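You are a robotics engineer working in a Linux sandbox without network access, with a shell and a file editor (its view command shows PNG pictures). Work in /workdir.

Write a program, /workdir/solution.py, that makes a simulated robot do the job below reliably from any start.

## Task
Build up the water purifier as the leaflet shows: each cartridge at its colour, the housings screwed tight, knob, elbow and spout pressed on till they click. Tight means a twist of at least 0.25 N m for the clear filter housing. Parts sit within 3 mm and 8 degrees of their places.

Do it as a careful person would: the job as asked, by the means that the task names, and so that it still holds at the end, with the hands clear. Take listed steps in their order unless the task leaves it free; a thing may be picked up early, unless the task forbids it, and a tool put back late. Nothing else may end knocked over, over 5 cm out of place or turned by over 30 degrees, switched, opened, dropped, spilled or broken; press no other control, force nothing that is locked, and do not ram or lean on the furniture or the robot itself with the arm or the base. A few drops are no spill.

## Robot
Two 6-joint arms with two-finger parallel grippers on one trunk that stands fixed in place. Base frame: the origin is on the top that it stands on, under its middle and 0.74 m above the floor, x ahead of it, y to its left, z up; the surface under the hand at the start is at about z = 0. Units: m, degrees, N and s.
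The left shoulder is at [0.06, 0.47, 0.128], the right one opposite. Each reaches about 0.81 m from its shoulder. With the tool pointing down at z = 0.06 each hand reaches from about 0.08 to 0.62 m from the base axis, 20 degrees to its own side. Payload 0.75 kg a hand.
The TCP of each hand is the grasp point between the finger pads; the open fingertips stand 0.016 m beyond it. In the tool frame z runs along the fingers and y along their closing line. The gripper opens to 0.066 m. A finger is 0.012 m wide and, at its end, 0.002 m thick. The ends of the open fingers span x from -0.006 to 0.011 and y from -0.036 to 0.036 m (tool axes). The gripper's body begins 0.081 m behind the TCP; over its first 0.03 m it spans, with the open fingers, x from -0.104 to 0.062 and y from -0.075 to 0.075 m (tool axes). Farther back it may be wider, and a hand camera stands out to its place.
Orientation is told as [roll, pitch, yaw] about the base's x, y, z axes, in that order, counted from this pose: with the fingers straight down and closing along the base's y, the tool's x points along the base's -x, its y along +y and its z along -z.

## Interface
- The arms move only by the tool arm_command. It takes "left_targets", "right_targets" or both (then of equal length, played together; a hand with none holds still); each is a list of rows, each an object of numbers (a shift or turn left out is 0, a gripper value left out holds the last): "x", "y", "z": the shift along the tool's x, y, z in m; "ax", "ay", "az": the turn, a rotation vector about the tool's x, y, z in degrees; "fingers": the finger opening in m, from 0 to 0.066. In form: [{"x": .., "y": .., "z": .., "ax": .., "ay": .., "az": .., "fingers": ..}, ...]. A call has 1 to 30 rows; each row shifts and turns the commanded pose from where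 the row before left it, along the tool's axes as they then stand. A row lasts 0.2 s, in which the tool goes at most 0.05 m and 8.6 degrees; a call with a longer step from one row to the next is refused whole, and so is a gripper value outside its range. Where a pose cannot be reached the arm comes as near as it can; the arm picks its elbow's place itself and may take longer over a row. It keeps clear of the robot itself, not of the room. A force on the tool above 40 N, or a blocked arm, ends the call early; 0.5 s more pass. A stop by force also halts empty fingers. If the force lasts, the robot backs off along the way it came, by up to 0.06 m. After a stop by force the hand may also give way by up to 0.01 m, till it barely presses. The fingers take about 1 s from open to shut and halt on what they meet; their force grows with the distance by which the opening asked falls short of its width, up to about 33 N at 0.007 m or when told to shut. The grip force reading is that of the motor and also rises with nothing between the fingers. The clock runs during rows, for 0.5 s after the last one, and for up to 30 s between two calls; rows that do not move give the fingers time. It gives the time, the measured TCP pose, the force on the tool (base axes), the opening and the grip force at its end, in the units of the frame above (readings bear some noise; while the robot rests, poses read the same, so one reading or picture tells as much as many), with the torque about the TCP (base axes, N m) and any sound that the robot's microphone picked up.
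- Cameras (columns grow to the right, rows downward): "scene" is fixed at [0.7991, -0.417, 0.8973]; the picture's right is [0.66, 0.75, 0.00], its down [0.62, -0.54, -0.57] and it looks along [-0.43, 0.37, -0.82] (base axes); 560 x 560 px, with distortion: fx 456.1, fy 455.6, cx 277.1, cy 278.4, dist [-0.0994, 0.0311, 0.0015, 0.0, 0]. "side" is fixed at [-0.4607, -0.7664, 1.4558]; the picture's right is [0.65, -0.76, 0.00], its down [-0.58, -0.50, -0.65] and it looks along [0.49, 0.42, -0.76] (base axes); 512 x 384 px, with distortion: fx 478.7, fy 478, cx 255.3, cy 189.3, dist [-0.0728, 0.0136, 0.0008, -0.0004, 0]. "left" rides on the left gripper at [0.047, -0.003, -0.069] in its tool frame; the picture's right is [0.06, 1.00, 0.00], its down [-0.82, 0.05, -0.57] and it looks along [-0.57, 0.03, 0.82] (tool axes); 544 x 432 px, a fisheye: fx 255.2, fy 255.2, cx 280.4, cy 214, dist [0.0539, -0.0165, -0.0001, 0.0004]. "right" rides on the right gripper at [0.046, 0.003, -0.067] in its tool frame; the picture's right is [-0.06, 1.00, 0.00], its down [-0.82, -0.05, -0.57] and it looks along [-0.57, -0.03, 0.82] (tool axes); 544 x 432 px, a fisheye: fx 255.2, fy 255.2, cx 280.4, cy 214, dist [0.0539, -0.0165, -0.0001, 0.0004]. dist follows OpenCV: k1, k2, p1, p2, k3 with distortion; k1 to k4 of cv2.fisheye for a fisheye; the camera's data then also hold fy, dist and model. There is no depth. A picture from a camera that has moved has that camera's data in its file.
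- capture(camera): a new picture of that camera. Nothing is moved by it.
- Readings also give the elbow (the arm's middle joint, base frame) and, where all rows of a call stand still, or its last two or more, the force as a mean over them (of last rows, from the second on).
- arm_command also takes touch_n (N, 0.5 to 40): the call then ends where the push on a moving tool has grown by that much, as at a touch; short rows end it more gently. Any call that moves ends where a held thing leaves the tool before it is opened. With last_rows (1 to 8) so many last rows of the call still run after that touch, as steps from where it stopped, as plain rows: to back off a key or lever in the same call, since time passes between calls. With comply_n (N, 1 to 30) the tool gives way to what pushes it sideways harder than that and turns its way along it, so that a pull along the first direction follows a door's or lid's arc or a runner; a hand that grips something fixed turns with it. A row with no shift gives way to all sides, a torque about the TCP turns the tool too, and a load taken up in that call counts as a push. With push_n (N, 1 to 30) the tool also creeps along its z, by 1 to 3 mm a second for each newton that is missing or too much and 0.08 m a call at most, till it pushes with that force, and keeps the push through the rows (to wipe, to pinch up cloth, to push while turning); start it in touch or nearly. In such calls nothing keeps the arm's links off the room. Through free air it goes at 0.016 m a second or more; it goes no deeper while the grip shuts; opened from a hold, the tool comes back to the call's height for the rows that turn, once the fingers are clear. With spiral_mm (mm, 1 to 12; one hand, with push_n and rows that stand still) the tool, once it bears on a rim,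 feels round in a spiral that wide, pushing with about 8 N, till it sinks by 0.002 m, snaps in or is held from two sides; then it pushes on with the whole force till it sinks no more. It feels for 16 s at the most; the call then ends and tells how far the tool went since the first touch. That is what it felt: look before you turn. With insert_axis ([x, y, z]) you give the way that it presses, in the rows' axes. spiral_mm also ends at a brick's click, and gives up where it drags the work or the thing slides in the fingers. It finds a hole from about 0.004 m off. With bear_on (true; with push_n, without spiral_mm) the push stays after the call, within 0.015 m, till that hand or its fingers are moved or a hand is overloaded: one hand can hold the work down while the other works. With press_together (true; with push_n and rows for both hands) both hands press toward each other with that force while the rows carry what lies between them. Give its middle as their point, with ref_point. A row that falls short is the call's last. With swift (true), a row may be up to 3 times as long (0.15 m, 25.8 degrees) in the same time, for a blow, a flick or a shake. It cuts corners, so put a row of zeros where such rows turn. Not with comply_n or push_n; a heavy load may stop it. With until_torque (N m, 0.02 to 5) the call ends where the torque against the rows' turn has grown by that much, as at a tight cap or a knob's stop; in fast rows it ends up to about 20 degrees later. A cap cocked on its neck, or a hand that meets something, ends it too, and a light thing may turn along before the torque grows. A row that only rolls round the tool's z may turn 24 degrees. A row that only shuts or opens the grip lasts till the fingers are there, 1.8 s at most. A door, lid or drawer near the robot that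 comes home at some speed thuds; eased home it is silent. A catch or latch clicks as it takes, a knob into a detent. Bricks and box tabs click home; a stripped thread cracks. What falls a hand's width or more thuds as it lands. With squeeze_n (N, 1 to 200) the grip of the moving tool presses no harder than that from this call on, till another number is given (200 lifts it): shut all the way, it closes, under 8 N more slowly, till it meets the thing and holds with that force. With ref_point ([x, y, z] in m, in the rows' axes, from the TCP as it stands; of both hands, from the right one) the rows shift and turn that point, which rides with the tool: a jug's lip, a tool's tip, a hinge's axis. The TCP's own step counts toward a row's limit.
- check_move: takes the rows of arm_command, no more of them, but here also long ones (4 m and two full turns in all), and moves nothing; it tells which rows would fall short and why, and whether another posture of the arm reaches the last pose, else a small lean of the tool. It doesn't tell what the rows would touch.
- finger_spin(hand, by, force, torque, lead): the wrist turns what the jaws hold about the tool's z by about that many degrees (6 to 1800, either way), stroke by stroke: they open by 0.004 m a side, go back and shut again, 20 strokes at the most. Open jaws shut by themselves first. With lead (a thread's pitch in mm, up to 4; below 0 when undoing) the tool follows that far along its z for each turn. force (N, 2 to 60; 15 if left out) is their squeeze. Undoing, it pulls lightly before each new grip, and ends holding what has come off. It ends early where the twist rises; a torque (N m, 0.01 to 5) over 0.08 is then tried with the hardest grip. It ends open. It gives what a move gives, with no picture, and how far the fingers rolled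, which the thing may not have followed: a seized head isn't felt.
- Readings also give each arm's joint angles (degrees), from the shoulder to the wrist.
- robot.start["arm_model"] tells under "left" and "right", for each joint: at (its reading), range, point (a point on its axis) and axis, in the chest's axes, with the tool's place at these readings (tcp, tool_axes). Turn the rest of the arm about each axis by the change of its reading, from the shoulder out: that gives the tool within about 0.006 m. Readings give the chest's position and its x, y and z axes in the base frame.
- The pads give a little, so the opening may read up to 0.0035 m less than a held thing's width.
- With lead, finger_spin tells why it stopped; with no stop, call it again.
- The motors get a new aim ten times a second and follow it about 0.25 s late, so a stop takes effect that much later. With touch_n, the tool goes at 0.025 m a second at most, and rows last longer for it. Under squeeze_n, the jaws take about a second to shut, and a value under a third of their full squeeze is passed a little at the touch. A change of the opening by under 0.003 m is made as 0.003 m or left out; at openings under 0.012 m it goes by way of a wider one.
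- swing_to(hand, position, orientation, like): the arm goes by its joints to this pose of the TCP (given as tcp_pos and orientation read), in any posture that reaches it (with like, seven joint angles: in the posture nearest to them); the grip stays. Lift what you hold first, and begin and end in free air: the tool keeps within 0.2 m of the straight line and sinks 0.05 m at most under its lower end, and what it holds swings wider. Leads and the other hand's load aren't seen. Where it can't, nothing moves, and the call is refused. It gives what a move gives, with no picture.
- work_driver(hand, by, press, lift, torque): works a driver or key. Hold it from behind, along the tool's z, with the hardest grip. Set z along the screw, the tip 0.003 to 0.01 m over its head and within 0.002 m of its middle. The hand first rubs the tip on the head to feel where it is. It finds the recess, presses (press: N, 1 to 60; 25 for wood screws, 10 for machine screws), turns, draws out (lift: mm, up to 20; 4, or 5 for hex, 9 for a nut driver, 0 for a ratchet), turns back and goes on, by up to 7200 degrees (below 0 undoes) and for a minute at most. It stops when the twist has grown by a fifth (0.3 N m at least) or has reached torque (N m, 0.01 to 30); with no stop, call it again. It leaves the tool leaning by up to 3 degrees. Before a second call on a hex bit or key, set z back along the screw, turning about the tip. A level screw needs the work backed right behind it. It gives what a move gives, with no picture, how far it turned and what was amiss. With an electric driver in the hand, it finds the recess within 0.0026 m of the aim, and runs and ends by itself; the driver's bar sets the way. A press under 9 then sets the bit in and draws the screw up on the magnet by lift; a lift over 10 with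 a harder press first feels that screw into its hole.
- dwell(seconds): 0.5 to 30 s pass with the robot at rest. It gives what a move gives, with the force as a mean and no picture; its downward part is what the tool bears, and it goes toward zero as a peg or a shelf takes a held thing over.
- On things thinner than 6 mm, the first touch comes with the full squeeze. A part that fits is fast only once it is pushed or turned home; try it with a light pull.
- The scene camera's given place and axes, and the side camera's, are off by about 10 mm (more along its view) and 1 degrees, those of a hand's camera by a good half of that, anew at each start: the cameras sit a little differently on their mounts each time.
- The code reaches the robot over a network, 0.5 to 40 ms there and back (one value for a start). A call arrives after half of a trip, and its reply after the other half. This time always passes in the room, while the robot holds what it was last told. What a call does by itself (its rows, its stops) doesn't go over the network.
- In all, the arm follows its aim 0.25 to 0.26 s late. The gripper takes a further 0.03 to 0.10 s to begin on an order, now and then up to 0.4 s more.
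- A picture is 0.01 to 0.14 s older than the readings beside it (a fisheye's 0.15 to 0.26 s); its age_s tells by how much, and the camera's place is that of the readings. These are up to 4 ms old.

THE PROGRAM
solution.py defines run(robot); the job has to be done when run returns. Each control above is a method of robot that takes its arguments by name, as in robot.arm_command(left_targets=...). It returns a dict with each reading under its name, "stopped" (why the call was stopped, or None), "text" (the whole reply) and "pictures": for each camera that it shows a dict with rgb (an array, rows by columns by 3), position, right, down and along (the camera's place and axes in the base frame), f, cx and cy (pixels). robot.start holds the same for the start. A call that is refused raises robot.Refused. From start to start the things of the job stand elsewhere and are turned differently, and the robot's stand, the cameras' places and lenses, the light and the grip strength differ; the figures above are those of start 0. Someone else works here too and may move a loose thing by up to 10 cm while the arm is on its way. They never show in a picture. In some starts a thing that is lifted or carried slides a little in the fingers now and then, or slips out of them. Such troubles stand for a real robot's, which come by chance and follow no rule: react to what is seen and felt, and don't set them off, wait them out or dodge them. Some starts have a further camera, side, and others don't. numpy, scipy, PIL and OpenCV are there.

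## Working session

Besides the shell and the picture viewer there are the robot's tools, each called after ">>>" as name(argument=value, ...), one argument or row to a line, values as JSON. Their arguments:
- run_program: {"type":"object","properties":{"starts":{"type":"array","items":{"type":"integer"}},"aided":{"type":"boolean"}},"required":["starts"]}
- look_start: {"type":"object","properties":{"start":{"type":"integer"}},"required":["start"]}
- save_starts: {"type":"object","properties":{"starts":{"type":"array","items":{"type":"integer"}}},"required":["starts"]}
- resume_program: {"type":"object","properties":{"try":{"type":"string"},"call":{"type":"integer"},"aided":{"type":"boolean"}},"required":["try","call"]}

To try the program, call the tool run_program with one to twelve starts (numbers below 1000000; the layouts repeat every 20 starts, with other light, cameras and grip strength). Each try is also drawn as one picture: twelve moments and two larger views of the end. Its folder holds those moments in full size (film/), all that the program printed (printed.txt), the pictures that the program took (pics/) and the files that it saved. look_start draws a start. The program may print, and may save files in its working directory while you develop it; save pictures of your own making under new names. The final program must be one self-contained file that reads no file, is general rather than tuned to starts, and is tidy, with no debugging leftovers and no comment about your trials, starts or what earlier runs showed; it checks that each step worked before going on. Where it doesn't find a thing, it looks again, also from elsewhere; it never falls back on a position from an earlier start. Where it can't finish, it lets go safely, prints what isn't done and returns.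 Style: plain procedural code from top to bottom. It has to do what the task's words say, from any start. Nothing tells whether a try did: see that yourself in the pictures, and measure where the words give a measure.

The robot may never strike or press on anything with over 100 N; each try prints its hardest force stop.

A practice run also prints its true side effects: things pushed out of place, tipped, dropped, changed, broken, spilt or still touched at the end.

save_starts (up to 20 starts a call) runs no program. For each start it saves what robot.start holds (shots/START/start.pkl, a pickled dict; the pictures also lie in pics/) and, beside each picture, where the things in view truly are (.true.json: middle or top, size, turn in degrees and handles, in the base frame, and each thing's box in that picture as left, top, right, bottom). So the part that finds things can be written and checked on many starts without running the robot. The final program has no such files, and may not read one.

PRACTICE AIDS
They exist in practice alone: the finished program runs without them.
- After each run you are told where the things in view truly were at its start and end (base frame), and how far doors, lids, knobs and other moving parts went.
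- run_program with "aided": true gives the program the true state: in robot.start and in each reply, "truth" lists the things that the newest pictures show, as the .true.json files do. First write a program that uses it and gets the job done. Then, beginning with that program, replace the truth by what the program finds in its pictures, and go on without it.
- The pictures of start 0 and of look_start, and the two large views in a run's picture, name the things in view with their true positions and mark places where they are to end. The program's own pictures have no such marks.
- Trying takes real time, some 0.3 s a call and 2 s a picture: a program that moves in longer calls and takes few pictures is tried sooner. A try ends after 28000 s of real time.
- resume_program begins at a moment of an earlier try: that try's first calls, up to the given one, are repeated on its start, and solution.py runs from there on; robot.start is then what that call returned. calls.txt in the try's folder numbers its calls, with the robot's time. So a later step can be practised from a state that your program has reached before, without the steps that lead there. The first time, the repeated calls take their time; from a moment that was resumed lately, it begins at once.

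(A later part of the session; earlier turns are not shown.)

```bash
cd /workdir && cat src/c_eye.py src/d_find.py
```

```text
# ---------------------------------------------------------------- the hand cameras

def mount_of(hand, picture):
    """The camera's given place on the tool."""
    left, _, right = np.linalg.svd(np.stack([picture["right"], picture["down"], picture["along"]], 1))
    return invert(read_pose(hand)) @ frame(picture["position"], left @ right)


def true_mount(hand, calibration):
    mount = world["mount"][hand]
    return frame(mount[:3, 3] + calibration[EYE_SHIFT], spin(calibration[EYE_TURN]) @ mount[:3, :3])


def eye_pose(view, calibration=None):
    hand = view["hand"]
    calibration = world["calibration"][hand] if calibration is None else calibration
    return (foot_pose(hand, calibration) @ nominal_pose(hand, view["joints"] + calibration[OFFSETS])
            @ true_mount(hand, calibration))


def project(lens, eye, points):
    local = (points - eye[:3, 3]) @ eye[:3, :3]
    off_axis = np.hypot(local[..., 0], local[..., 1]) + 1e-12
    angle = np.minimum(np.arctan2(off_axis, local[..., 2]), 1.7)
    scale = angle * np.polyval([*lens["dist"][::-1], 1], angle ** 2) / off_axis
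    return np.stack([lens["f"] * scale * local[..., 0] + lens["cx"], lens["fy"] * scale * local[..., 1] + lens["cy"]], -1)


def sample(image, pixels):
    """The image's values at pixels given as rows by columns by 2."""
    pixels = pixels.astype(np.float32)
    return cv2.remap(image, pixels[..., 0], pixels[..., 1], cv2.INTER_LINEAR, borderMode=cv2.BORDER_CONSTANT)


def finger_section(depth, gap):
    """The x and y ranges of one finger at this z of the tool."""
    back = FINGERTIP - depth
    return ((max(-0.002 - 0.45 * back, -0.028), min(0.010 + 0.37 * back, 0.033)),
            (gap / 2, gap / 2 + min(0.002 + 0.38 * back, 0.025)))


def open_field(hand, lens, gap):
    """Where the picture shows the room, and neither the fingers nor the dark corners."""
    field = np.zeros(lens["rgb"].shape[:2], np.uint8)
    cv2.circle(field, (int(lens["cx"]), int(lens["cy"])), int(1.07 * lens["f"]), 1, -1)
    field[:3], field[-45:], field[:, :3], field[:, -3:] = 0, 0, 0, 0
    eye = true_mount(hand, world["calibration"][hand])
    for side, depth in itertools.product((-1, 1), np.arange(FINGERTIP, -0.075, -0.008)):
        corners = [(x, side * y, z) for z in (depth, depth - 0.008) for xs, ys in [finger_section(z, gap)]
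                   for x in np.linspace(*xs, 4) for y in np.linspace(*ys, 3)]
        cv2.fillConvexPoly(field, cv2.convexHull(project(lens, eye, np.array(corners)).astype(np.int32)), 0)
    return cv2.erode(field, np.ones((7, 7), np.uint8)).astype(np.float32)


def view_of(hand, picture):
    return {"hand": hand, "joints": read_joints(hand), "lens": picture, "maps": {},
            "field": open_field(hand, picture, finger_gap(hand))}


def look(hand):
    call("dwell", seconds=0.5)
    return view_of(hand, world["robot"].capture(camera=hand)["pictures"][hand])


def colour_cast(views):
    """The factors that make the grey trays neutral in a camera's pictures."""
    spots = np.mgrid[0.2:0.55:0.005, -0.5:0.5:0.005, 0:1].reshape(3, 1, -1).T.reshape(1, -1, 3)
    colours = []
    for view in views:
        pixels = project(view["lens"], eye_pose(view), spots)
        colours.append(sample(view["lens"]["rgb"], pixels)[sample(view["field"], pixels) > 0.99])
    colours = np.concatenate(colours).astype(float)
    red, green, blue = colours.T
    grey = colours[(np.abs(blue - red) < 0.14 * (blue + red)) & (green > 80) & (colours.max(1) < 235)]
    return np.median(grey[:, 1:2] / grey, 0) if len(grey) > 200 else np.ones(3)


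def balanced(view):
    """The picture without the camera's colour cast, scaled so that its usual brightness is 160."""
    if "balanced" not in view["maps"]:
        picture = view["lens"]["rgb"].astype(np.float32) * world["white"][view["hand"]].astype(np.float32)
        usual = np.median(picture[::4, ::4, 1][view["field"][::4, ::4] > 0])
        view["maps"]["balanced"] = picture * np.float32(np.clip(160 / max(usual, 1), 0.7, 1.6))
    return view["maps"]["balanced"]


def standing_out(view):
    """How much each pixel differs from the background around it."""
    picture = np.clip(balanced(view) * 0.8, 0, 255).astype(np.uint8)
    difference = cv2.GaussianBlur(picture.astype(np.float32) - cv2.medianBlur(picture, 51), (0, 0), 0.8)
    return np.abs(difference[..., 1]) + 1.5 * np.abs(difference[..., 2] - difference[..., 0])


def gleam(picture):
    """How much narrow stripes and spots are brighter than what is beside them."""
    disc = cv2.getStructuringElement(cv2.MORPH_ELLIPSE, (25, 25))
    return cv2.morphologyEx(cv2.GaussianBlur(picture, (0, 0), 0.7), cv2.MORPH_TOPHAT, disc)


def contrast_map(view, tint):
    """A picture that is brighter on things of this tint than around them. For white and steel any change of colour counts."""
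    if tint not in view["maps"]:
        red, green, blue = np.moveaxis(balanced(view), 2, 0)
        recipe = {"blue": lambda: 0.55 * blue - red, "clear": lambda: 1.5 * (0.9 * blue - red), "red": lambda: red - green,
                  "orange": lambda: 0.7 * red - blue, "slab": lambda: blue, "green": lambda: green,
                  "black": lambda: -np.maximum(red, blue), "hole": lambda: -red}
        view["maps"][tint] = np.ascontiguousarray(recipe[tint]()) if tint in recipe else balanced(view)
    return view["maps"][tint]


def drop_maps(views):
    for view in views:
        view["maps"].clear()


def ramp(values, low, high):
    return np.clip((values - low) / (high - low), 0, 1)


def likeness_map(view, tint):
    """From 0 to 1, how much each pixel looks like this tint."""
    if ("like", tint) not in view["maps"]:
        red, green, blue = np.moveaxis(balanced(view), 2, 0)
        cool, ruddy, yellow = ((a - b) / (a + b + 20) for a, b in ((blue, red), (red, green), (green, blue)))
        grey, glare = ramp(np.abs(cool), 0.16, 0.09), ramp(view["lens"]["rgb"], 238.0, 251.0)
        recipe = {"blue": lambda: ramp(cool, 0.19, 0.33), "clear": lambda: ramp(cool, 0.035, 0.09),
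                  "red": lambda: ramp(ruddy, 0.14, 0.26) * ramp(yellow, 0.16, 0.08),
                  "orange": lambda: ramp(red - blue + 40 * glare[..., 0], 95, 120) * ramp(yellow, 0.06, 0.12),
                  "white": lambda: np.maximum(ramp(green, 175, 215), glare[..., 1]) * grey,
                  "black": lambda: ramp(np.maximum(red, blue), 125, 90), "hole": lambda: ramp(red, 110, 60),
                  "steel": lambda: ramp(gleam(blue), 20, 50) * ramp(cool, 0.2, 0.1), "collar": lambda: likeness_map(view, "steel"),
                  "plain": lambda: ramp(standing_out(view), 30, 14),
                  "wood": lambda: ramp(cool, -0.11, -0.16) * ramp(cool, -0.5, -0.42) * ramp(yellow, 0.02, 0.06)}
        view["maps"]["like", tint] = np.ascontiguousarray(recipe[tint](), np.float32)
    return view["maps"]["like", tint]


# ---------------------------------------------------------------- fitting outlines

def cylinder_outline(eye, start, axis, size, radius, bore):
    """Points on a cylinder's outline as seen from the eye, with the outline's direction and the way out."""
    height = np.dot(eye - start, axis)
    toward = eye - start - height * axis
    edge = np.arccos(min(1.0, radius / (length(toward) + 1e-9)))
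    first = unit(toward)
    second = np.cross(axis, first)
    rows = []
    if edge > 0.3 and not bore:
        count = int(size / 0.006 + 0.7)
        for side in (-edge, edge):
            out = np.cos(side) * first + np.sin(side) * second
            rows += [(start + (k + 0.5) / count * size * axis + radius * out, axis, out) for k in range(count)]
    if radius > 0.0046:
        count = int(12 + radius / 0.001)
        angles = ((np.arange(count) + 0.5) / count - 0.5) * 2 * np.pi
        outs = np.outer(np.cos(angles), first) + np.outer(np.sin(angles), second)
        for level, sign, faces_eye in ((0, -1, height < 0), (size, 1, height > size)):
            shown = outs[np.full(count, faces_eye) if bore else (np.abs(angles) > edge) == faces_eye]
            rows += zip(start + level * axis + radius * shown, np.cross(axis, shown), shown + sign * axis)
    return rows


def slab_outline(eye, pose):
    """The top edges of the base that stand against the table."""
    rows = []
    for side, sign in itertools.product((0, 1), (-1, 1)):
        out, along = sign * pose[:3, side], pose[:3, 1 - side]
        middle = pose[:3, 3] + SLAB[side] * out + (SLAB[2] - 0.001) * pose[:3, 2]
        if np.dot(eye - middle, out) < 0:
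            rows += [(middle + step * along, along, out + pose[:3, 2])
                     for step in np.arange(0.012 - SLAB[1 - side], SLAB[1 - side] - 0.011, 0.012)]
    return rows


def outline(view, kind, pose, others=None):
    """The visible outline of a thing: points, pixels, outward normals in the picture and tints."""
    eye, lens, own = eye_pose(view), view["lens"], solids(shape_of(kind), pose)
    rows, tints = [], []
    for start, axis, size, radius, tint in zip(*own.values()):
        found = cylinder_outline(eye[:3, 3], start, axis, size, radius, tint == "hole") if tint != "None" else []
        rows, tints = rows + found, tints + [tint] * len(found)
    if kind == "base":
        found = slab_outline(eye[:3, 3], pose)
        rows, tints = rows + found, tints + ["slab"] * len(found)
    (points, along, out), tints = np.moveaxis(np.array(rows), 1, 0), np.array(tints, object)
    sight = points - eye[:3, 3]
    across = unit(np.cross(along, sight))
    across *= np.sign(np.sum(across * out, 1))[:, None]
    scene = own if others is None else joined([own, others])
    hits = ray_hits(eye[:3, 3], unit(sight + 0.0007 * across), scene)
    hidden = hits.min(1) < length(sight) - 0.002
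    merged = np.isfinite(hits.min(1)) & (scene["tint"][hits.argmin(1)] == tints)
    pixels = project(lens, eye, points)
    way = unit(project(lens, eye, points + 1e-4 * along) - pixels)
    normals = np.stack([way[:, 1], -way[:, 0]], 1)
    normals *= np.sign(np.sum(normals * (project(lens, eye, points + 1e-4 * across) - pixels), 1))[:, None]
    keep = ~hidden & ~merged & (sample(view["field"], pixels[None])[0] > 0.99)
    return points[keep], pixels[keep], normals[keep], tints[keep]


def find_edges(view, pixels, normals, tints, reach):
    """How far along each normal the thing's edge lies, and whether there is a clear one."""
    steps = np.arange(-reach - 1.5, reach + 1.51, 0.5)
    offsets, clear = np.zeros(len(pixels)), np.zeros(len(pixels), bool)
    for tint in set(tints):
        chosen = tints == tint
        profile = sample(contrast_map(view, tint), pixels[chosen, None] + steps[:, None] * normals[chosen, None])
        drop = profile[:, :-4] - profile[:, 4:]
        drop = length(drop) if drop.ndim == 3 else drop
        peaks = drop[:, 1:-1] * (drop[:, 1:-1] >= drop[:, :-2]) * (drop[:, 1:-1] >= drop[:, 2:])
        best, line = np.argmax(peaks * (1 - 0.4 * (steps[3:-3] / reach) ** 2), 1), np.arange(len(drop))
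        before, peak, after = (drop[line, best + k] for k in range(3))
        offsets[chosen] = steps[3 + best] + np.clip((before - after) / np.minimum(before - 2 * peak + after, -1e-6), -2, 2) / 4
        clear[chosen] = peaks[line, best] > 16
    if len(pixels):
        beyond = pixels + (offsets + np.array([[3], [9]]))[..., None] * normals
        on_finger = (sample(contrast_map(view, "green"), beyond)[0] < 30) & (sample(view["field"], beyond)[1] < 0.99)
        clear &= ~on_finger | (tints == "hole")
    return offsets, clear


def nudged(pose, change, pivot):
    """The pose after a small shift (m) and turn (degrees) about the pivot."""
    turn = spin(change[3:6])
    return frame(pivot + change[:3] + turn @ (pose[:3, 3] - pivot), turn @ pose[:3, :3])


def fit(kind, pose, views, spread, reaches=(8, 5, 3, 2, 2), others=None, axes=np.eye(3)):
    """Moves a thing's outline onto the edges in the views. The spread, along and about the axes, holds it back.

    Gives the pose, the share of the outline that lies on edges, the number of such points and the fit's information."""
    both = np.kron(np.eye(2), axes)
    prior = np.zeros((8, 8))
    prior[:6, :6], prior[6:, 6:] = both @ np.diag(np.asarray(spread, float) ** -2) @ both.T, np.eye(2) / 0.5 ** 2
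    middle, total = middle_of(kind), np.zeros(8)
    for reach in reaches:
        pivot, rows, offsets, shown = carry(pose, middle), [np.zeros((0, 8))], [np.zeros(0)], 0
        for view in views:
            points, pixels, normals, tints = outline(view, kind, pose, others) if in_sight(view, pivot) else ([],) * 4
            if len(points):
                offset, clear = find_edges(view, pixels, normals, tints, reach)
                moved = project(view["lens"], eye_pose(view), points[:, None] + 1e-5 * np.eye(3))
                pull = np.sum((moved - pixels[:, None]) * normals[:, None], 2) / 1e-5
                row = np.column_stack([pull, np.radians(np.cross(points - pivot, pull)), tints != "slab", tints == "slab"])
                rows, offsets, shown = rows + [row[clear]], offsets + [offset[clear]], shown + len(points)
        rows, offsets, change = np.concatenate(rows), np.concatenate(offsets), np.zeros(8)
        for scale in (reach / 2, reach / 3, reach / 4, reach / 4):
            weighed = rows.T / (1 + ((offsets - rows @ change) / scale) ** 2) / (2 * scale) ** 2
            change = np.linalg.solve(weighed @ rows + prior, weighed @ offsets - prior @ total)
        pose = nudged(pose, change, pivot)
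        total[:6] += change[:6]
    support = int(np.sum(np.abs(offsets - rows @ change) < np.maximum(1.1, 0.0005 * length(rows[:, :3]))))
    information = np.linalg.inv(np.linalg.inv(weighed @ rows + prior)[:6, :6])
    return {"pose": pose, "share": support / max(shown, 1), "support": support, "shown": shown,
            "information": information, "pivot": pivot}


def fit_turned(kind, pose, *details):
    """As fit, but a thing that is not round is also tried from poses that are turned a little."""
    seeds = [frame(pose[:3, 3], about_z(yaw) @ pose[:3, :3]) for yaw in ([0] if kind in ROUND else [0, -7, 7, -14, 14])]
    return max((fit(kind, seed, *details) for seed in seeds), key=lambda result: result["support"] * result["share"])


def in_sight(view, point):
    eye = eye_pose(view)
    return angle_between(point - eye[:3, 3], eye[:3, 2]) < 72


def slid_into_place(view, kind, pose, reach):
    """The pose after the shift across the picture that lays the outline best on edges."""
    points, pixels, normals, tints = outline(view, kind, pose)
    if len(points) < 10:
        return pose
    steps = np.arange(-reach, reach + 1, 2.0)
    shifts, score = np.stack(np.meshgrid(steps, steps), -1).reshape(-1, 1, 2), 0
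    for tint in set(tints):
        smooth, chosen = cv2.GaussianBlur(contrast_map(view, tint), (0, 0), 2), tints == tint
        inside, outside = (sample(smooth, pixels[chosen] + shifts + side * normals[chosen]) for side in (-3, 3))
        score = score + np.clip(inside - outside, 0, 100).sum(1)
    eye, middle = eye_pose(view), points.mean(0)
    moved = project(view["lens"], eye, middle + 1e-3 * np.eye(3)) - project(view["lens"], eye, middle)
    return shifted(pose, 1e-3 * np.linalg.pinv(moved.T) @ shifts[np.argmax(score), 0])


# ---------------------------------------------------------------- calibrating the arms on the base

def sight_base(view):
    """Notes how the base stands to the camera in this view, if it shows clearly."""
    guess = slid_into_place(view, "base", world["base"], 44)
    found = fit("base", guess, [view], [0.03, 0.03, 0.03, 10, 10, 10], (12, 10, 8, 5, 3, 2, 2))
    drop_maps([view])
    if found["share"] > 0.7 and found["support"] > 70:
        to_eye = invert(eye_pose(view))
        both = np.kron(np.eye(2), to_eye[:3, :3])
        covariance = both @ np.linalg.inv(found["information"]) @ both.T + np.diag([1e-4] * 3 + [0.04] * 3) ** 2
        world["sightings"].append({"view": {key: view[key] for key in ("hand", "joints")}, "stand": len(world["stands"]) - 1,
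                                   "pose": to_eye @ found["pose"], "pivot": carry(invert(found["pose"]), found["pivot"]),
                                   "weight": np.linalg.cholesky(np.linalg.inv(covariance)).T})
    return found


def calibrate():
    """Finds both arms' calibration, and where the base stood, from all sightings."""
    size = len(CALIBRATION_SPREAD)

    def unpack(x):
        return ({hand: x[k * size:(k + 1) * size] * CALIBRATION_SPREAD for k, hand in enumerate(HANDS)},
                [flat_pose(*stand) for stand in x[2 * size:].reshape(-1, 3) * [0.01, 0.01, 1]])

    def misfit(x):
        calibration, stands = unpack(x)
        rows = [x[:2 * size]]
        for seen in world["sightings"]:
            pose = invert(eye_pose(seen["view"], calibration[seen["view"]["hand"]])) @ stands[seen["stand"]]
            rows.append(seen["weight"] @ np.concatenate([carry(pose, seen["pivot"]) - carry(seen["pose"], seen["pivot"]),
                                                         spin_of(pose[:3, :3] @ seen["pose"][:3, :3].T)]))
        return np.concatenate(rows)

    x = np.concatenate([world["calibration"][hand] / CALIBRATION_SPREAD for hand in HANDS]
                       + [[100 * stand[0, 3], 100 * stand[1, 3], bearing(stand[:, 0])] for stand in world["stands"]])
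    x = least_squares(misfit, x, max_nfev=8).x
    solution = least_squares(misfit, x, loss="cauchy", f_scale=3, max_nfev=8)
    old, (world["calibration"], world["stands"]) = world["calibration"], unpack(solution.x)
    world["base"] = world["stands"][-1]
    for hand in world["aim"]:
        world["aim"][hand] = world["aim"][hand] + (world["calibration"][hand] - old[hand])[OFFSETS]
    return solution


# ---------------------------------------------------------------- finding things

CELL = 0.002
BENCH = (0.06, 0.64, -0.70, 0.70)     # x and y ranges in which things are looked for
TRAY_TOP, RIM_TOP, FOOT_RADIUS = 0.004, 0.008, 0.1
LEAFLET_HALF, LEAFLET_LEAN = 0.21, 0.27

# Rows of marks by which the base is found, and how far behind its middle they lie.
BASE_MARKS = [([upright(SLAB[2], BOSS_TOP, 0.0233, "blue", x) for x, _ in BOSSES], BOSSES[0][1]),
              ([upright(SLAB[2], PORT_TOP, 0.006, "hole", x) for x, _ in (INLET, OUTLET)], INLET[1])]


def chart(views, area=BENCH):
    """A top view of an area that is drawn from several pictures, at any height."""
    xs, ys = np.arange(area[0], area[1], CELL), np.arange(area[2], area[3], CELL)
    return {"views": views, "corner": np.array([xs[0], ys[0]]), "cells": np.stack(np.meshgrid(xs, ys, indexing="ij"), -1),
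            "rays": {}, "layers": {}}


def layer(sheet, tint, height):
    """The mean and the greatest likeness of a tint over the views, in the plane at this height."""
    level = round(height / CELL)
    if level not in sheet["rays"]:
        coarse = sheet["cells"][::5, ::5]
        points, sheet["rays"][level] = np.dstack([coarse, np.full(coarse.shape[:2], level * CELL)]), []
        for view in sheet["views"]:
            eye = eye_pose(view)
            nearness = ramp(length(points - eye[:3, 3]), 0.62, 0.3) ** 2
            sheet["rays"][level].append(np.dstack([project(view["lens"], eye, points), nearness]).astype(np.float32))
    if (tint, level) not in sheet["layers"]:
        size = sheet["cells"].shape[1::-1]
        total, weights, best = (np.zeros(size[::-1], np.float32) for _ in range(3))
        for view, coarse in zip(sheet["views"], sheet["rays"][level]):
            fine = cv2.warpAffine(coarse, np.diag([5.0, 5.0, 0])[:2], size, borderMode=cv2.BORDER_REPLICATE)
            weight, value = sample(view["field"], fine) * fine[..., 2], sample(likeness_map(view, tint), fine)
            total, weights, best = total + weight * value, weights + weight, np.maximum(best, value * (weight > 0.1))
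        sheet["layers"][tint, level] = total / (weights + 0.1), best
    return sheet["layers"][tint, level]


def match_map(sheet, shape, pose):
    """How well a thing, turned and raised as the pose says, matches at each cell."""
    group = solids(shape, pose)
    ends = np.concatenate([group["start"], group["start"] + group["axis"] * group["length"][:, None]])
    steps = np.arange(0, length(ends[:, :2]).max() + group["radius"].max() + 0.008, CELL)
    steps = np.concatenate([-steps[:0:-1], steps])
    cells = np.stack(np.meshgrid(steps, steps, indexing="ij"), -1).reshape(-1, 2)
    product, tints = 1, sorted(set(group["tint"]) - {"None"})
    for tint in tints:
        own, score = group["tint"] == tint, 0
        low, high = ends[np.tile(own, 2), 2].min(), ends[np.tile(own, 2), 2].max()
        shares = (0.97,) if tint == "hole" else (0.6,) if high - low < 0.025 else (0.35, 0.65, 0.95)
        for height in CELL * np.round((low + (high - low) * np.array(shares)) / CELL):
            apart = distances(np.column_stack([cells, np.full(len(cells), height)]), group)
            inside = (apart[:, own].min(1) < 0) & ((apart[:, group["tint"] == "hole"] > 0.002).all(1) | (tint == "hole"))
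            around = (apart[:, own].min(1) > 0.002) & (apart[:, own].min(1) < 0.008)
            if tint == "clear":
                around &= apart.min(1) > 0.002
            kernel = inside / max(inside.sum(), 1) - (1 if tint in ("steel", "collar", "black") else 0.6) * around / max(around.sum(), 1)
            score = score + cv2.filter2D(layer(sheet, tint, height)[0], -1, kernel.reshape(len(steps), -1).astype(np.float32),
                                         borderType=cv2.BORDER_CONSTANT) / len(shares)
        product = product * np.maximum(cv2.dilate(score, np.ones((5, 5))) if tint == "steel" else score, 0.03)
    return product ** (1 / len(tints))


def peaks(sheet, scores):
    """The best cells of several score maps, as (score, x, y, number of the map)."""
    best = np.max(scores, 0)
    rows, columns = np.nonzero((best == cv2.dilate(best, np.ones((13, 13), np.uint8))) & (best > 0.12))
    found = [(best[r, c], *sheet["cells"][r, c], int(np.argmax([score[r, c] for score in scores]))) for r, c in zip(rows, columns)]
    return sorted(found, reverse=True)


def nearest_views(views, point, count=6):
    def shows(view):
        return in_sight(view, point) and sample(view["field"], project(view["lens"], eye_pose(view), point)[None, None])[0, 0] > 0

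    return sorted(filter(shows, views), key=lambda view: length(eye_pose(view)[:3, 3] - point))[:count]


def solids_of(things):
    return joined([solids(shape_of(thing["kind"]), thing["pose"]) for thing in things]) if things else None


def all_but(thing):
    """The solids of the base and of the other things that are known."""
    return solids_of([{"kind": "base", "pose": world["base"]}] + [other for other in world["things"] if other is not thing])


def centre_of(thing):
    return carry(thing["pose"], middle_of(thing["kind"]))


def overlaps(kind, pose, others):
    own = solids(SHAPES[kind], pose)
    cores = np.concatenate([own["start"] + own["axis"] * own["length"][:, None] * share for share in (0.1, 0.5, 0.9)])
    return others is not None and distances(cores, others).min() < 0


def floor_under(point):
    """The height of what a loose thing would lie on here."""
    return SLAB[2] if np.all(np.abs(carry(invert(world["base"]), point)[:2]) < SLAB[:2]) else TRAY_TOP


def wobble(kind):
    """By how many degrees a resting thing may lean from its posture."""
    return 2 if kind in ("elbow", "knob", "holder") else 8


def candidates(sheet, kind, count, others, floor=TRAY_TOP):
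    """Fitted poses of things of this kind that lie on this floor in the charted area, each with a merit."""
    def possible(seed):
        centre = carry(seed[1], middle_of(kind))
        free = leaflet_distance(centre[None])[0] > 0 and min(length(centre[:2] - at[:2]) for at in SHOULDER.values()) > FOOT_RADIUS
        return free and floor_under(centre) == floor and not overlaps(kind, seed[1], others)

    found = []
    for rank, (axes, height, bearings, odds) in enumerate(POSTURES[kind]):
        poses = [frame([0, 0, height + floor], about_z(360 * k / bearings) @ axes) for k in range(bearings)]
        poses = [shifted(pose, -(pose[:3, :3] @ middle_of(kind)) * [1, 1, 0]) for pose in poses]
        shape = TELLTALES.get(kind, SHAPES[kind]) if rank == 0 else SHAPES[kind]
        seeds = [(score, shifted(poses[number], [x, y, 0]))
                 for score, x, y, number in peaks(sheet, [match_map(sheet, shape, pose) for pose in poses])]
        for score, pose in itertools.islice(filter(possible, seeds), count + (6 if kind in ("knob", "spout") else 2)):
            views = nearest_views(sheet["views"], carry(pose, middle_of(kind)))
            result = fit(kind, pose, views, [0.01, 0.01, 0.002, wobble(kind) / 3, wobble(kind) / 3, 25], (6, 4, 3, 2), others)
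            doubts = sum(length(result["pivot"] - place) < 0.025 for name, place in world["decoys"] if name == kind)
            merit = odds * score * result["share"] ** (2 if kind == "knob" else 1) * 0.4 ** doubts
            found.append({**result, "kind": kind, "rank": rank, "odds": odds, "merit": merit})
    return found


def area_around(point, half):
    return point[0] - half, point[0] + half, point[1] - half, point[1] + half


def search(views):
    """Lists the loose things that are still wanted, the most telling kinds first."""
    world["sheet"], world["things"] = chart(views), []
    on_base = chart(views, area_around(world["base"][:3, 3], 0.16))
    for kinds in (("housing",), CARTRIDGES, ("ring",), ("stopper", "elbow"), ("spout",), ("knob",)):
        wanted, others = {kind: world["wanted"][kind] for kind in kinds}, all_but(None)
        found = [thing for kind in kinds if wanted[kind] for thing in candidates(world["sheet"], kind, wanted[kind], others)]
        found += [{**thing, "merit": 0.7 * thing["merit"]} for kind in kinds if wanted[kind] and world["begun"] == kind
                  for thing in candidates(on_base, kind, 0, others, SLAB[2])]
        for thing in sorted(found, key=lambda thing: -thing["merit"]):
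            if wanted[thing["kind"]] and thing["merit"] > 0.05 and not overlaps(thing["kind"], thing["pose"], all_but(None)):
                wanted[thing["kind"]] -= 1
                world["things"].append(thing)
        drop_maps(views)
        world["sheet"]["layers"].clear()


def find_base(views):
    """The base's pose from the picture that shows it best, or None."""
    found, turns = [], [flat_pose(0, 0, yaw) for yaw in range(0, 180, 6)]
    for view, (shape, row) in itertools.product(views, BASE_MARKS):
        sheet = chart([view], (0.08, 0.6, -0.3, 0.3))
        for _, x, y, number in peaks(sheet, [match_map(sheet, shape, turn) for turn in turns])[:1]:
            for flip in (0, 180):
                pose = shifted(turns[number], [x, y, 0]) @ flat_pose(0, 0, flip) @ frame([0, -row, 0])
                found.append(fit("base", pose, [view], [0.03, 0.03, 0.03, 10, 10, 10], (10, 8, 5, 3, 2)))
        drop_maps([view])
    found = [result for result in found if result["share"] > 0.7 and result["support"] > 60]
    return levelled(max(found, key=lambda result: result["support"] * result["share"] ** 4)["pose"]) if found else None


def levelled(pose):
    return flat_pose(pose[0, 3], pose[1, 3], bearing(pose[:, 0]))


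def find_leaflet(views):
    """The middle of the leaflet's front foot: a wide patch beyond the work that has bare table before and beside it."""
    sheet = chart(views, (0.4, 0.72, -0.5, 0.5))
    x, y = np.abs(np.mgrid[-40:41, -125:126] * CELL) * np.stack([np.sign(np.arange(-40, 41))[:, None], np.ones((81, 1))])
    parts = [(x > 0) & (y < LEAFLET_HALF), (x < 0) & (x > -0.011) & (y < 0.12), (x > 0.02) & (y > LEAFLET_HALF)]
    kernel = sum(weight * part / part.sum() for weight, part in zip((-2, 0.7, 1.3), parts))
    score = cv2.filter2D(layer(sheet, "wood", 0)[0], -1, kernel.astype(np.float32))[:-45]
    return sheet["cells"][np.unravel_index(np.argmax(score), score.shape)]


def leaflet_distance(points):
    foot, middle = world["leaflet"]
    before, beside = foot + LEAFLET_LEAN * points[:, 2] - points[:, 0], np.abs(points[:, 1] - middle) - LEAFLET_HALF
    return np.minimum(np.maximum(before, beside), 0) + np.hypot(np.maximum(before, 0), np.maximum(beside, 0))
```

```bash
cd /workdir && cat src/a_arm.py && cat src/e_room.py | head -150
```

```text
"""Builds up the three-stage water purifier in the order of its leaflet."""
import contextlib
import functools
import itertools

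import cv2
import numpy as np
from scipy.optimize import least_squares

HANDS = ("left", "right")
UP = np.array([0.0, 0.0, 1.0])
FINGERS_DOWN = np.diag([-1.0, 1.0, -1.0])
WIDE_OPEN, FINGERTIP = 0.066, 0.016

# What the program knows while it runs: the robot, its last reply, the arms' calibration and aims, the things found.
world = {}


class Trouble(Exception):
    """A step did not go as planned."""


# ---------------------------------------------------------------- frames

def spin(vector):
    """Rotation matrix of a rotation vector in degrees."""
    return cv2.Rodrigues(np.radians(np.asarray(vector, float)))[0]


def spin_of(axes):
    """Rotation vector in degrees of a rotation matrix."""
    return np.degrees(cv2.Rodrigues(np.ascontiguousarray(axes))[0].ravel())


def about_y(angle):
    return spin([0, angle, 0])


def about_z(angle):
    return spin([0, 0, angle])


def frame(position=(0, 0, 0), axes=None):
    pose = np.eye(4)
    pose[:3, 3] = position
    if axes is not None:
        pose[:3, :3] = axes
    return pose


def invert(pose):
    return frame(-pose[:3, :3].T @ pose[:3, 3], pose[:3, :3].T)


def carry(pose, points):
    return np.asarray(points, float) @ pose[:3, :3].T + pose[:3, 3]


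def shifted(pose, shift):
    return frame(pose[:3, 3] + shift, pose[:3, :3])


def flat_pose(x, y, yaw, z=0.0):
    return frame([x, y, z], about_z(yaw))


def blend(start, end, share):
    turn = spin_of(start[:3, :3].T @ end[:3, :3])
    return frame(start[:3, 3] + share * (end[:3, 3] - start[:3, 3]), start[:3, :3] @ spin(share * turn))


def length(vectors):
    return np.linalg.norm(vectors, axis=-1)


def unit(vectors):
    return vectors / (length(vectors)[..., None] + 1e-12)


def bearing(vector):
    return np.degrees(np.arctan2(vector[1], vector[0]))


def angle_between(a, b):
    return np.degrees(np.arctan2(length(np.cross(a, b)), np.dot(a, b)))


def wrap(angle):
    return (angle + 180) % 360 - 180


# ---------------------------------------------------------------- the arms

SHOULDER = {"left": np.array([0.06, 0.47, 0.128]), "right": np.array([0.06, -0.47, 0.128])}
UPPER_ARM, FOREARM, HAND = np.array([0.0596, 0.0, 0.3]), 0.3, 0.2
JOINT_LOW, JOINT_HIGH = np.array([-130, -95, 14, -150, 14, -168]), np.array([130, 66, 165, 150, 122, 168])
STIFFNESS = np.array([43, 265, 227, 10.4, 37, 10.4])       # N m per radian
FRICTION = np.array([0.15, 0.5, 0.42, 0.15, 0.22, 0.18])   # degrees by which a moving joint trails its aim

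# An arm's calibration: joint offsets, shift and lean of its foot, shift and turn of its camera (degrees and m).
OFFSETS, FOOT_SHIFT, FOOT_LEAN, EYE_SHIFT, EYE_TURN = slice(0, 6), slice(6, 9), slice(9, 11), slice(11, 14), slice(14, 17)
CALIBRATION_SPREAD = np.array([2, .3, .3, 4, 2, 1.5, .004, .004, .002, .25, .25, .004, .004, .004, .5, .5, .5])


def nominal_pose(hand, q):
    upper = about_z(q[0]) @ about_y(q[1])
    fore = upper @ about_y(q[2])
    axes = fore @ about_z(q[3]) @ about_y(q[4]) @ about_z(q[5])
    return frame(SHOULDER[hand] + upper @ UPPER_ARM + FOREARM * fore[:, 2] + HAND * axes[:, 2], axes)


def nominal_joints(hand, pose):
    wrist = pose[:3, 3] - HAND * pose[:3, 2] - SHOULDER[hand]
    upper = length(UPPER_ARM)
    span = min(length(wrist), upper + FOREARM - 1e-6)
    if not 0.05 < length(wrist) < span + 0.002:
        return None
    crook = np.degrees(np.arctan2(UPPER_ARM[0], UPPER_ARM[2]))
    lean = np.degrees(np.arctan2(length(wrist[:2]), wrist[2])
                      - np.arccos((upper ** 2 + span ** 2 - FOREARM ** 2) / (2 * upper * span)))
    bend = np.degrees(np.arccos((span ** 2 - upper ** 2 - FOREARM ** 2) / (2 * upper * FOREARM)))
    m = (about_z(bearing(wrist)) @ about_y(lean + bend)).T @ pose[:3, :3]
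    hand_angles = np.arctan2([m[1, 2], np.hypot(m[0, 2], m[1, 2]), m[2, 1]], [m[0, 2], m[2, 2], -m[2, 0]])
    return np.array([bearing(wrist), lean - crook, bend + crook, *np.degrees(hand_angles)])


def foot_pose(hand, calibration):
    lean = spin([*calibration[FOOT_LEAN], 0])
    return frame(SHOULDER[hand] + calibration[FOOT_SHIFT] - lean @ SHOULDER[hand], lean)


def pose_at(hand, q):
    """The true pose of the tool at true joint angles."""
    return foot_pose(hand, world["calibration"][hand]) @ nominal_pose(hand, q)


def joints_for(hand, pose):
    """True joint angles for a true pose of the tool, or None."""
    return nominal_joints(hand, invert(foot_pose(hand, world["calibration"][hand])) @ pose)


def easy_joints(hand, pose):
    """As joints_for, but only well inside the joints' ranges."""
    q = joints_for(hand, pose)
    return q if q is not None and np.all(q > JOINT_LOW) and np.all(q < JOINT_HIGH) and q[2] > 27 else None


def read_pose(hand):
    roll, pitch, yaw = world["reply"][hand + "_orientation"]
    return frame(world["reply"][hand + "_tcp_pos"], about_z(yaw) @ about_y(pitch) @ spin([roll, 0, 0]) @ FINGERS_DOWN)


def read_joints(hand):
    return nominal_joints(hand, read_pose(hand))


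def joints(hand):
    return read_joints(hand) + world["calibration"][hand][OFFSETS]


def tool(hand):
    return pose_at(hand, joints(hand))


def finger_gap(hand):
    return world["reply"][hand + "_finger_gap"]


def sag(q):
    """By how much the joints' aims must be raised against the arm's weight."""
    upper, fore, hand = np.sin(np.radians([q[1] + 11.3, q[1] + q[2], q[1] + q[2] + q[4] * np.cos(np.radians(q[3]))]))
    return np.array([0, -0.8 * upper - 0.6 * fore - 0.15 * hand, -0.45 * fore - 0.15 * hand, 0, -0.15 * hand, 0])


def motor_angles(hand, q):
    return q - world["calibration"][hand][OFFSETS] + sag(q)


def leaning(hand, point, tilt=0.0, roll=0.0, swerve=0.0):
    """Tool axes that point down and by tilt away from the shoulder."""
    return about_z(bearing(point - SHOULDER[hand]) + swerve) @ about_y(-tilt) @ about_z(roll) @ FINGERS_DOWN


# ---------------------------------------------------------------- moving

def call(name, **arguments):
    """One call of the robot. It keeps the reply and what was heard."""
    reply = getattr(world["robot"], name)(**arguments)
    world["reply"] = reply
    if reply.get("heard"):
        world["heard"].append(str(reply["heard"]))
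    return reply


def aim_where_it_is(hand):
    world["aim"][hand] = joints(hand) - sag(joints(hand))


def swing(hand, q):
    """Goes by the joints to these angles."""
    motors = motor_angles(hand, q)
    pose = nominal_pose(hand, motors)
    m = pose[:3, :3] @ FINGERS_DOWN
    angles = np.degrees([np.arctan2(m[2, 1], m[2, 2]), -np.arcsin(np.clip(m[2, 0], -1, 1)), np.arctan2(m[1, 0], m[0, 0])])
    like = np.insert(motors * ([-1, 1, 1, -1, 1, -1] if hand == "left" else 1), 2, 0)
    try:
        reply = call("swing_to", hand=hand, position=pose[:3, 3].tolist(), orientation=angles.tolist(), like=like.tolist())
    except world["robot"].Refused:
        return play({hand: [q]})
    world["aim"][hand] = q
    if reply["stopped"]:
        aim_where_it_is(hand)
        raise Trouble(reply["stopped"])


def command(rows, **options):
    """Plays rows for one or both hands. A stop that was not asked for is a trouble."""
    try:
        reply = call("arm_command", **{hand + "_targets": own for hand, own in rows.items()}, **options)
    except world["robot"].Refused as refusal:
        raise Trouble(refusal)
    if reply["stopped"]:
        for hand in rows:
            aim_where_it_is(hand)
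        if not options:
            raise Trouble(reply["stopped"])
    return reply


def rows_through(hand, aims):
    poses = [nominal_pose(hand, motor_angles(hand, q)) for q in aims]
    steps = [invert(before) @ after for before, after in zip(poses, poses[1:])]
    return np.array([[*step[:3, 3], *spin_of(step[:3, :3])] for step in steps])


def play(paths, pace=0.03):
    """Leads the aims of one or both arms through lists of joint angles, in rows no longer than the pace."""
    aims, total = {hand: [world["aim"][hand]] for hand in paths}, 0
    for goals in zip(*paths.values()):
        eighths = np.vstack([rows_through(hand, np.linspace(aims[hand][-1], goal, 9)) for hand, goal in zip(paths, goals)])
        count = 1 + int(8 * max(length(eighths[:, :3]).max() / pace, length(eighths[:, 3:]).max() / 6.5))
        total += count
        for hand, goal in zip(paths, goals):
            aims[hand] += list(np.linspace(aims[hand][-1], goal, count + 1)[1:])
    for first in range(0, total, 30):
        command({hand: [dict(zip(("x", "y", "z", "ax", "ay", "az"), row)) for row in rows_through(hand, own[first:first + 31]).tolist()]
                 for hand, own in aims.items()})
        world["aim"].update({hand: own[min(first + 30, total)] for hand, own in aims.items()})


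def joints_near(hand, pose, near):
    """Joint angles for a pose, without a full turn of a joint from the near ones."""
    q = joints_for(hand, pose)
    if q is None:
        raise Trouble(f"the {hand} hand does not reach there")
    return near + wrap(q - near)


def glide(goals, pace=0.02):
    """Takes one or both hands along straight lines. The aims run ahead by the joints' friction."""
    starts = {hand: tool(hand) for hand in goals}
    steps = [invert(starts[hand]) @ goal for hand, goal in goals.items()]
    count = 1 + int(max(max(length(step[:3, 3]) / pace, length(spin_of(step[:3, :3])) / 5) for step in steps))
    paths = {hand: [] for hand in goals}
    for hand, goal in goals.items():
        q = joints(hand)
        lead = np.clip(world["aim"][hand] - q, -FRICTION, FRICTION)
        for share in np.arange(1, count + 1) / count:
            before, q = q, joints_near(hand, blend(starts[hand], goal, share), q)
            lead = np.where(np.abs(q - before) > 0.03, np.sign(q - before) * FRICTION, lead / 2)
            paths[hand].append(q + lead)
    play(paths)


def settle(hand, goal, point=(0, 0, 0), tolerance=0.0007, tries=4):
    """Nudges the joints till this point of the tool is where the goal has it."""
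    wanted = joints_near(hand, goal, joints(hand))
    for _ in range(tries):
        if length((carry(tool(hand), point) - carry(goal, point)) * [1, 1, 0.5]) < tolerance:
            return
        q = joints(hand)
        way, missing = np.sign(wanted - q), np.abs(wanted - q)
        lead = np.clip(world["aim"][hand] - q, -2 * FRICTION - 0.3, 2 * FRICTION + 0.3)
        push = np.maximum(FRICTION + missing, way * lead + np.maximum(0.7 * missing, 0.04))
        rest = np.clip(lead, -0.6 * FRICTION, 0.6 * FRICTION)
        play({hand: [q + np.where(missing > [0.04, 0.04, 0.04, 0.12, 0.12, 0.3], way * push, rest)]})


def relax(*hands):
    """Takes the strain out of arms that press on something or hold something fixed. A stop does so too."""
    with contextlib.suppress(Trouble):
        play({hand: [joints(hand)] for hand in hands})


def grip(opening, *hands):
    for _ in range(3):
        with contextlib.suppress(Trouble):
            return command({hand: [{"fingers": float(np.clip(opening, 0, WIDE_OPEN))}] for hand in hands})
    raise Trouble("the fingers are blocked")


def bear_down(hand, goal, point, force):
    """Strains the joints so that this point of the tool pushes straight down, on the plumb line that the goal gives it.

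    The allowance for friction fades toward the force limit; a stop at that limit merely ends the push."""
    level = carry(tool(hand), point)[2] - carry(goal, point)[2]
    q = joints_near(hand, shifted(goal, level * UP), joints(hand))
    arms = np.array([carry(pose_at(hand, q + turn) - pose_at(hand, q), point)[2] for turn in np.degrees(1e-4) * np.eye(6)]) / 1e-4
    friction = FRICTION * np.tanh(force * arms / 0.2) * np.clip((34 - force) / 18, 0, 1)
    with contextlib.suppress(Trouble):
        play({hand: [q - np.degrees(force * arms / STIFFNESS) - friction]}, 0.004)


# ---------------------------------------------------------------- keeping clear

def box_points(*ranges):
    grid = np.stack(np.meshgrid(*(np.linspace(low, high, int((high - low) / 0.014) + 2) for low, high in ranges)), -1).reshape(-1, 3)
    return grid[np.any((grid == grid.min(0)) | (grid == grid.max(0)), 1)]


# Points on the gripper's rail, its camera, the block opposite and the wrist.
HAND_BODY = np.concatenate([box_points((-0.035, 0.028), (-0.075, 0.075), (-0.105, -0.081)),
                            box_points((0.035, 0.062), (-0.01, 0.01), (-0.095, -0.072)),
                            box_points((-0.104, -0.06), (-0.025, 0.025), (-0.135, -0.081)),
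                            *(circle(0.042, 13) + depth * UP for depth in np.arange(-0.12, -0.25, -0.02))])
FIXTURES = [upright(0, 0.8, 0.045, None)] + [upright(0, top, radius, None, *SHOULDER[hand][:2])
                                             for hand in HANDS for top, radius in ((0.025, FOOT_RADIUS), (0.15, 0.075))]
FLAT_RING = [upright(-RING_WALL, RING_WALL, RING_RADIUS + RING_WALL, None)]
RACK = [((-0.032, y, -0.005), (0.032, y, -0.005), 0.003, None) for y in (-0.009, 0.009)]
CRUISE = 0.17    # nothing on the table but the leaflet is as high


@functools.lru_cache(None)
def finger_points(gap):
    return np.array([(x, side * y, z) for z in (FINGERTIP, 0.011, 0.004, -0.006, -0.02, -0.035, -0.05, -0.065)
                     for xs, ys in [finger_section(z, gap)] for x in np.linspace(*xs, 3) for y in ys for side in (-1, 1)])


def hand_points(hand):
    """Points on the hand and on what it holds, in the tool's frame."""
    points = [HAND_BODY, finger_points(round(finger_gap(hand), 3))]
    if hand in world["held"]:
        load = world["held"][hand]
        points += [carry(load["in_hand"], end + circle(radius, 9)) for *ends, radius, _ in SHAPES[load["kind"]] for end in ends]
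    return np.concatenate(points)


def obstacles(without=None):
    groups = [solids(FIXTURES, np.eye(4)), solids(shape_of("base"), world["base"])]
    for thing in world["things"]:
        if thing is not without:
            groups.append(solids(FLAT_RING if thing["kind"] == "ring" else SHAPES[thing["kind"]], thing["pose"]))
        if thing.get("racked"):
            groups.append(solids(RACK, thing["pose"]))
    return joined(groups)


def clearance(points, group):
    """How far the points keep from the solids, the base's slab and the leaflet, up to 0.04 m."""
    near = distances(points[::11], group).min(0) < 0.06
    apart = distances(points, {key: values[near] for key, values in group.items()}).min(initial=0.04)
    over_slab = length(np.maximum(np.abs(carry(invert(world["base"]), points)) - SLAB, 0)).min()
    return min(apart, over_slab, leaflet_distance(points).min() - 0.004)


# ---------------------------------------------------------------- travelling

def nearest_hand(point):
    return min(HANDS, key=lambda hand: length(point - SHOULDER[hand]))


def aloft(hand, q, level):
    """The joint angles after the hand has risen above the level: straight up while it can, then from the shoulder."""
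    points = hand_points(hand)
    for _ in range(60):
        pose = pose_at(hand, q)
        if carry(pose, points)[:, 2].min() >= level:
            break
        higher = easy_joints(hand, shifted(pose, 0.005 * UP))
        q = higher if higher is not None and np.abs(higher - q).max() < 10 else q - [0, 1, 0, 0, 0, 0]
    return q


def way_is_free(hand, start, end, level, group):
    clouds = [carry(pose_at(hand, q), hand_points(hand)) for q in np.linspace(start, end, int(np.abs(end - start).max() / 5) + 2)]
    gaps = [clearance(cloud, group) for cloud in clouds]
    return min(cloud[:, 2].min() for cloud in clouds) > level and min(gaps) > min(0.025, 0.8 * gaps[0], 0.8 * gaps[-1])


def travel(hand, goal):
    """Goes to a pose in free air, if it is far then over everything on the table."""
    start, end, group = joints(hand), joints_for(hand, goal), obstacles()
    if end is None:
        raise Trouble(f"the {hand} hand does not reach there")
    low = min(carry(pose, hand_points(hand))[:, 2].min() for pose in (tool(hand), goal))
    if length(tool(hand)[:3, 3] - goal[:3, 3]) < 0.15 and way_is_free(hand, start, end, low - 0.012, group):
        return swing(hand, end)
    for level, detour in itertools.product(CRUISE + np.array([0.005, 0.04, 0.08]), ([], [parking(hand)])):
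        stops = [aloft(hand, start, level), *detour, aloft(hand, end, level)]
        if all(way_is_free(hand, a, b, CRUISE - 0.01, group) for a, b in zip(stops, stops[1:])):
            break
    else:
        raise Trouble(f"there is no free way for the {hand} hand")
    for before, q in zip([start, *stops], [*stops, end]):
        if np.abs(q - before).max() > 0.5:
            swing(hand, q)


def overhead(hand, turn, reach, height, tilt=0):
    """A pose over the table, so far from the shoulder and turned so far toward the other arm."""
    point = SHOULDER[hand] * [1, 1, 0] + about_z(turn if hand == "right" else -turn) @ [reach, 0, height]
    return frame(point, leaning(hand, point, tilt))


def parking(hand):
    return joints_for(hand, overhead(hand, 15, 0.25, 0.28))


def park(hand):
    if np.abs(joints(hand) - parking(hand)).max() > 3:
        travel(hand, pose_at(hand, parking(hand)))


def give_way_to(hand):
    """Parks the other hand."""
    park(HANDS[1 - HANDS.index(hand)])


def rise(hand, height):
    start = joints(hand)
    lowest = carry(tool(hand), hand_points(hand))[:, 2].min()
    glide({hand: pose_at(hand, aloft(hand, start, lowest + height))}, 0.012)


# ---------------------------------------------------------------- looking around

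# Poses for a look over the whole table, and other ones for a second look.
ROUNDS = [[(-5, 0.24, 0.28, 0), (-3, 0.38, 0.28, -5), (20, 0.41, 0.28, -5), (20, 0.30, 0.28, 0), (22, 0.23, 0.26, -22),
           (45, 0.26, 0.28, -8), (42, 0.42, 0.28, -3), (62, 0.43, 0.28, 0), (78, 0.32, 0.28, 0)],
          [(-25, 0.3, 0.25, -8), (-10, 0.45, 0.23, -12), (5, 0.22, 0.24, -22), (10, 0.34, 0.21, -8), (30, 0.44, 0.22, -10),
           (35, 0.33, 0.21, -8), (50, 0.22, 0.24, -22), (52, 0.48, 0.21, -3), (72, 0.42, 0.22, -10)]]
SEARCHES = 3    # for each part


def survey(number):
    views = []
    for hand in HANDS:
        give_way_to(hand)
        grip(WIDE_OPEN, hand)
        for place in ROUNDS[number % len(ROUNDS)]:
            travel(hand, overhead(hand, *place))
            views.append(look(hand))
    return views


def viewpoints(hand, point, near, far, lowest):
    """Joint angles at which the camera has a free look at the point from such a distance."""
    chance, group, found = np.random.default_rng(len(world["decoys"])), obstacles(), []
    for _ in range(700):
        axes = leaning(hand, point, *chance.uniform([-35, -180, -70], [45, 180, 70]))
        sight = unit(np.array([-0.15, chance.uniform(-0.3, 0.3), 1])) * chance.uniform(near, far)
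```

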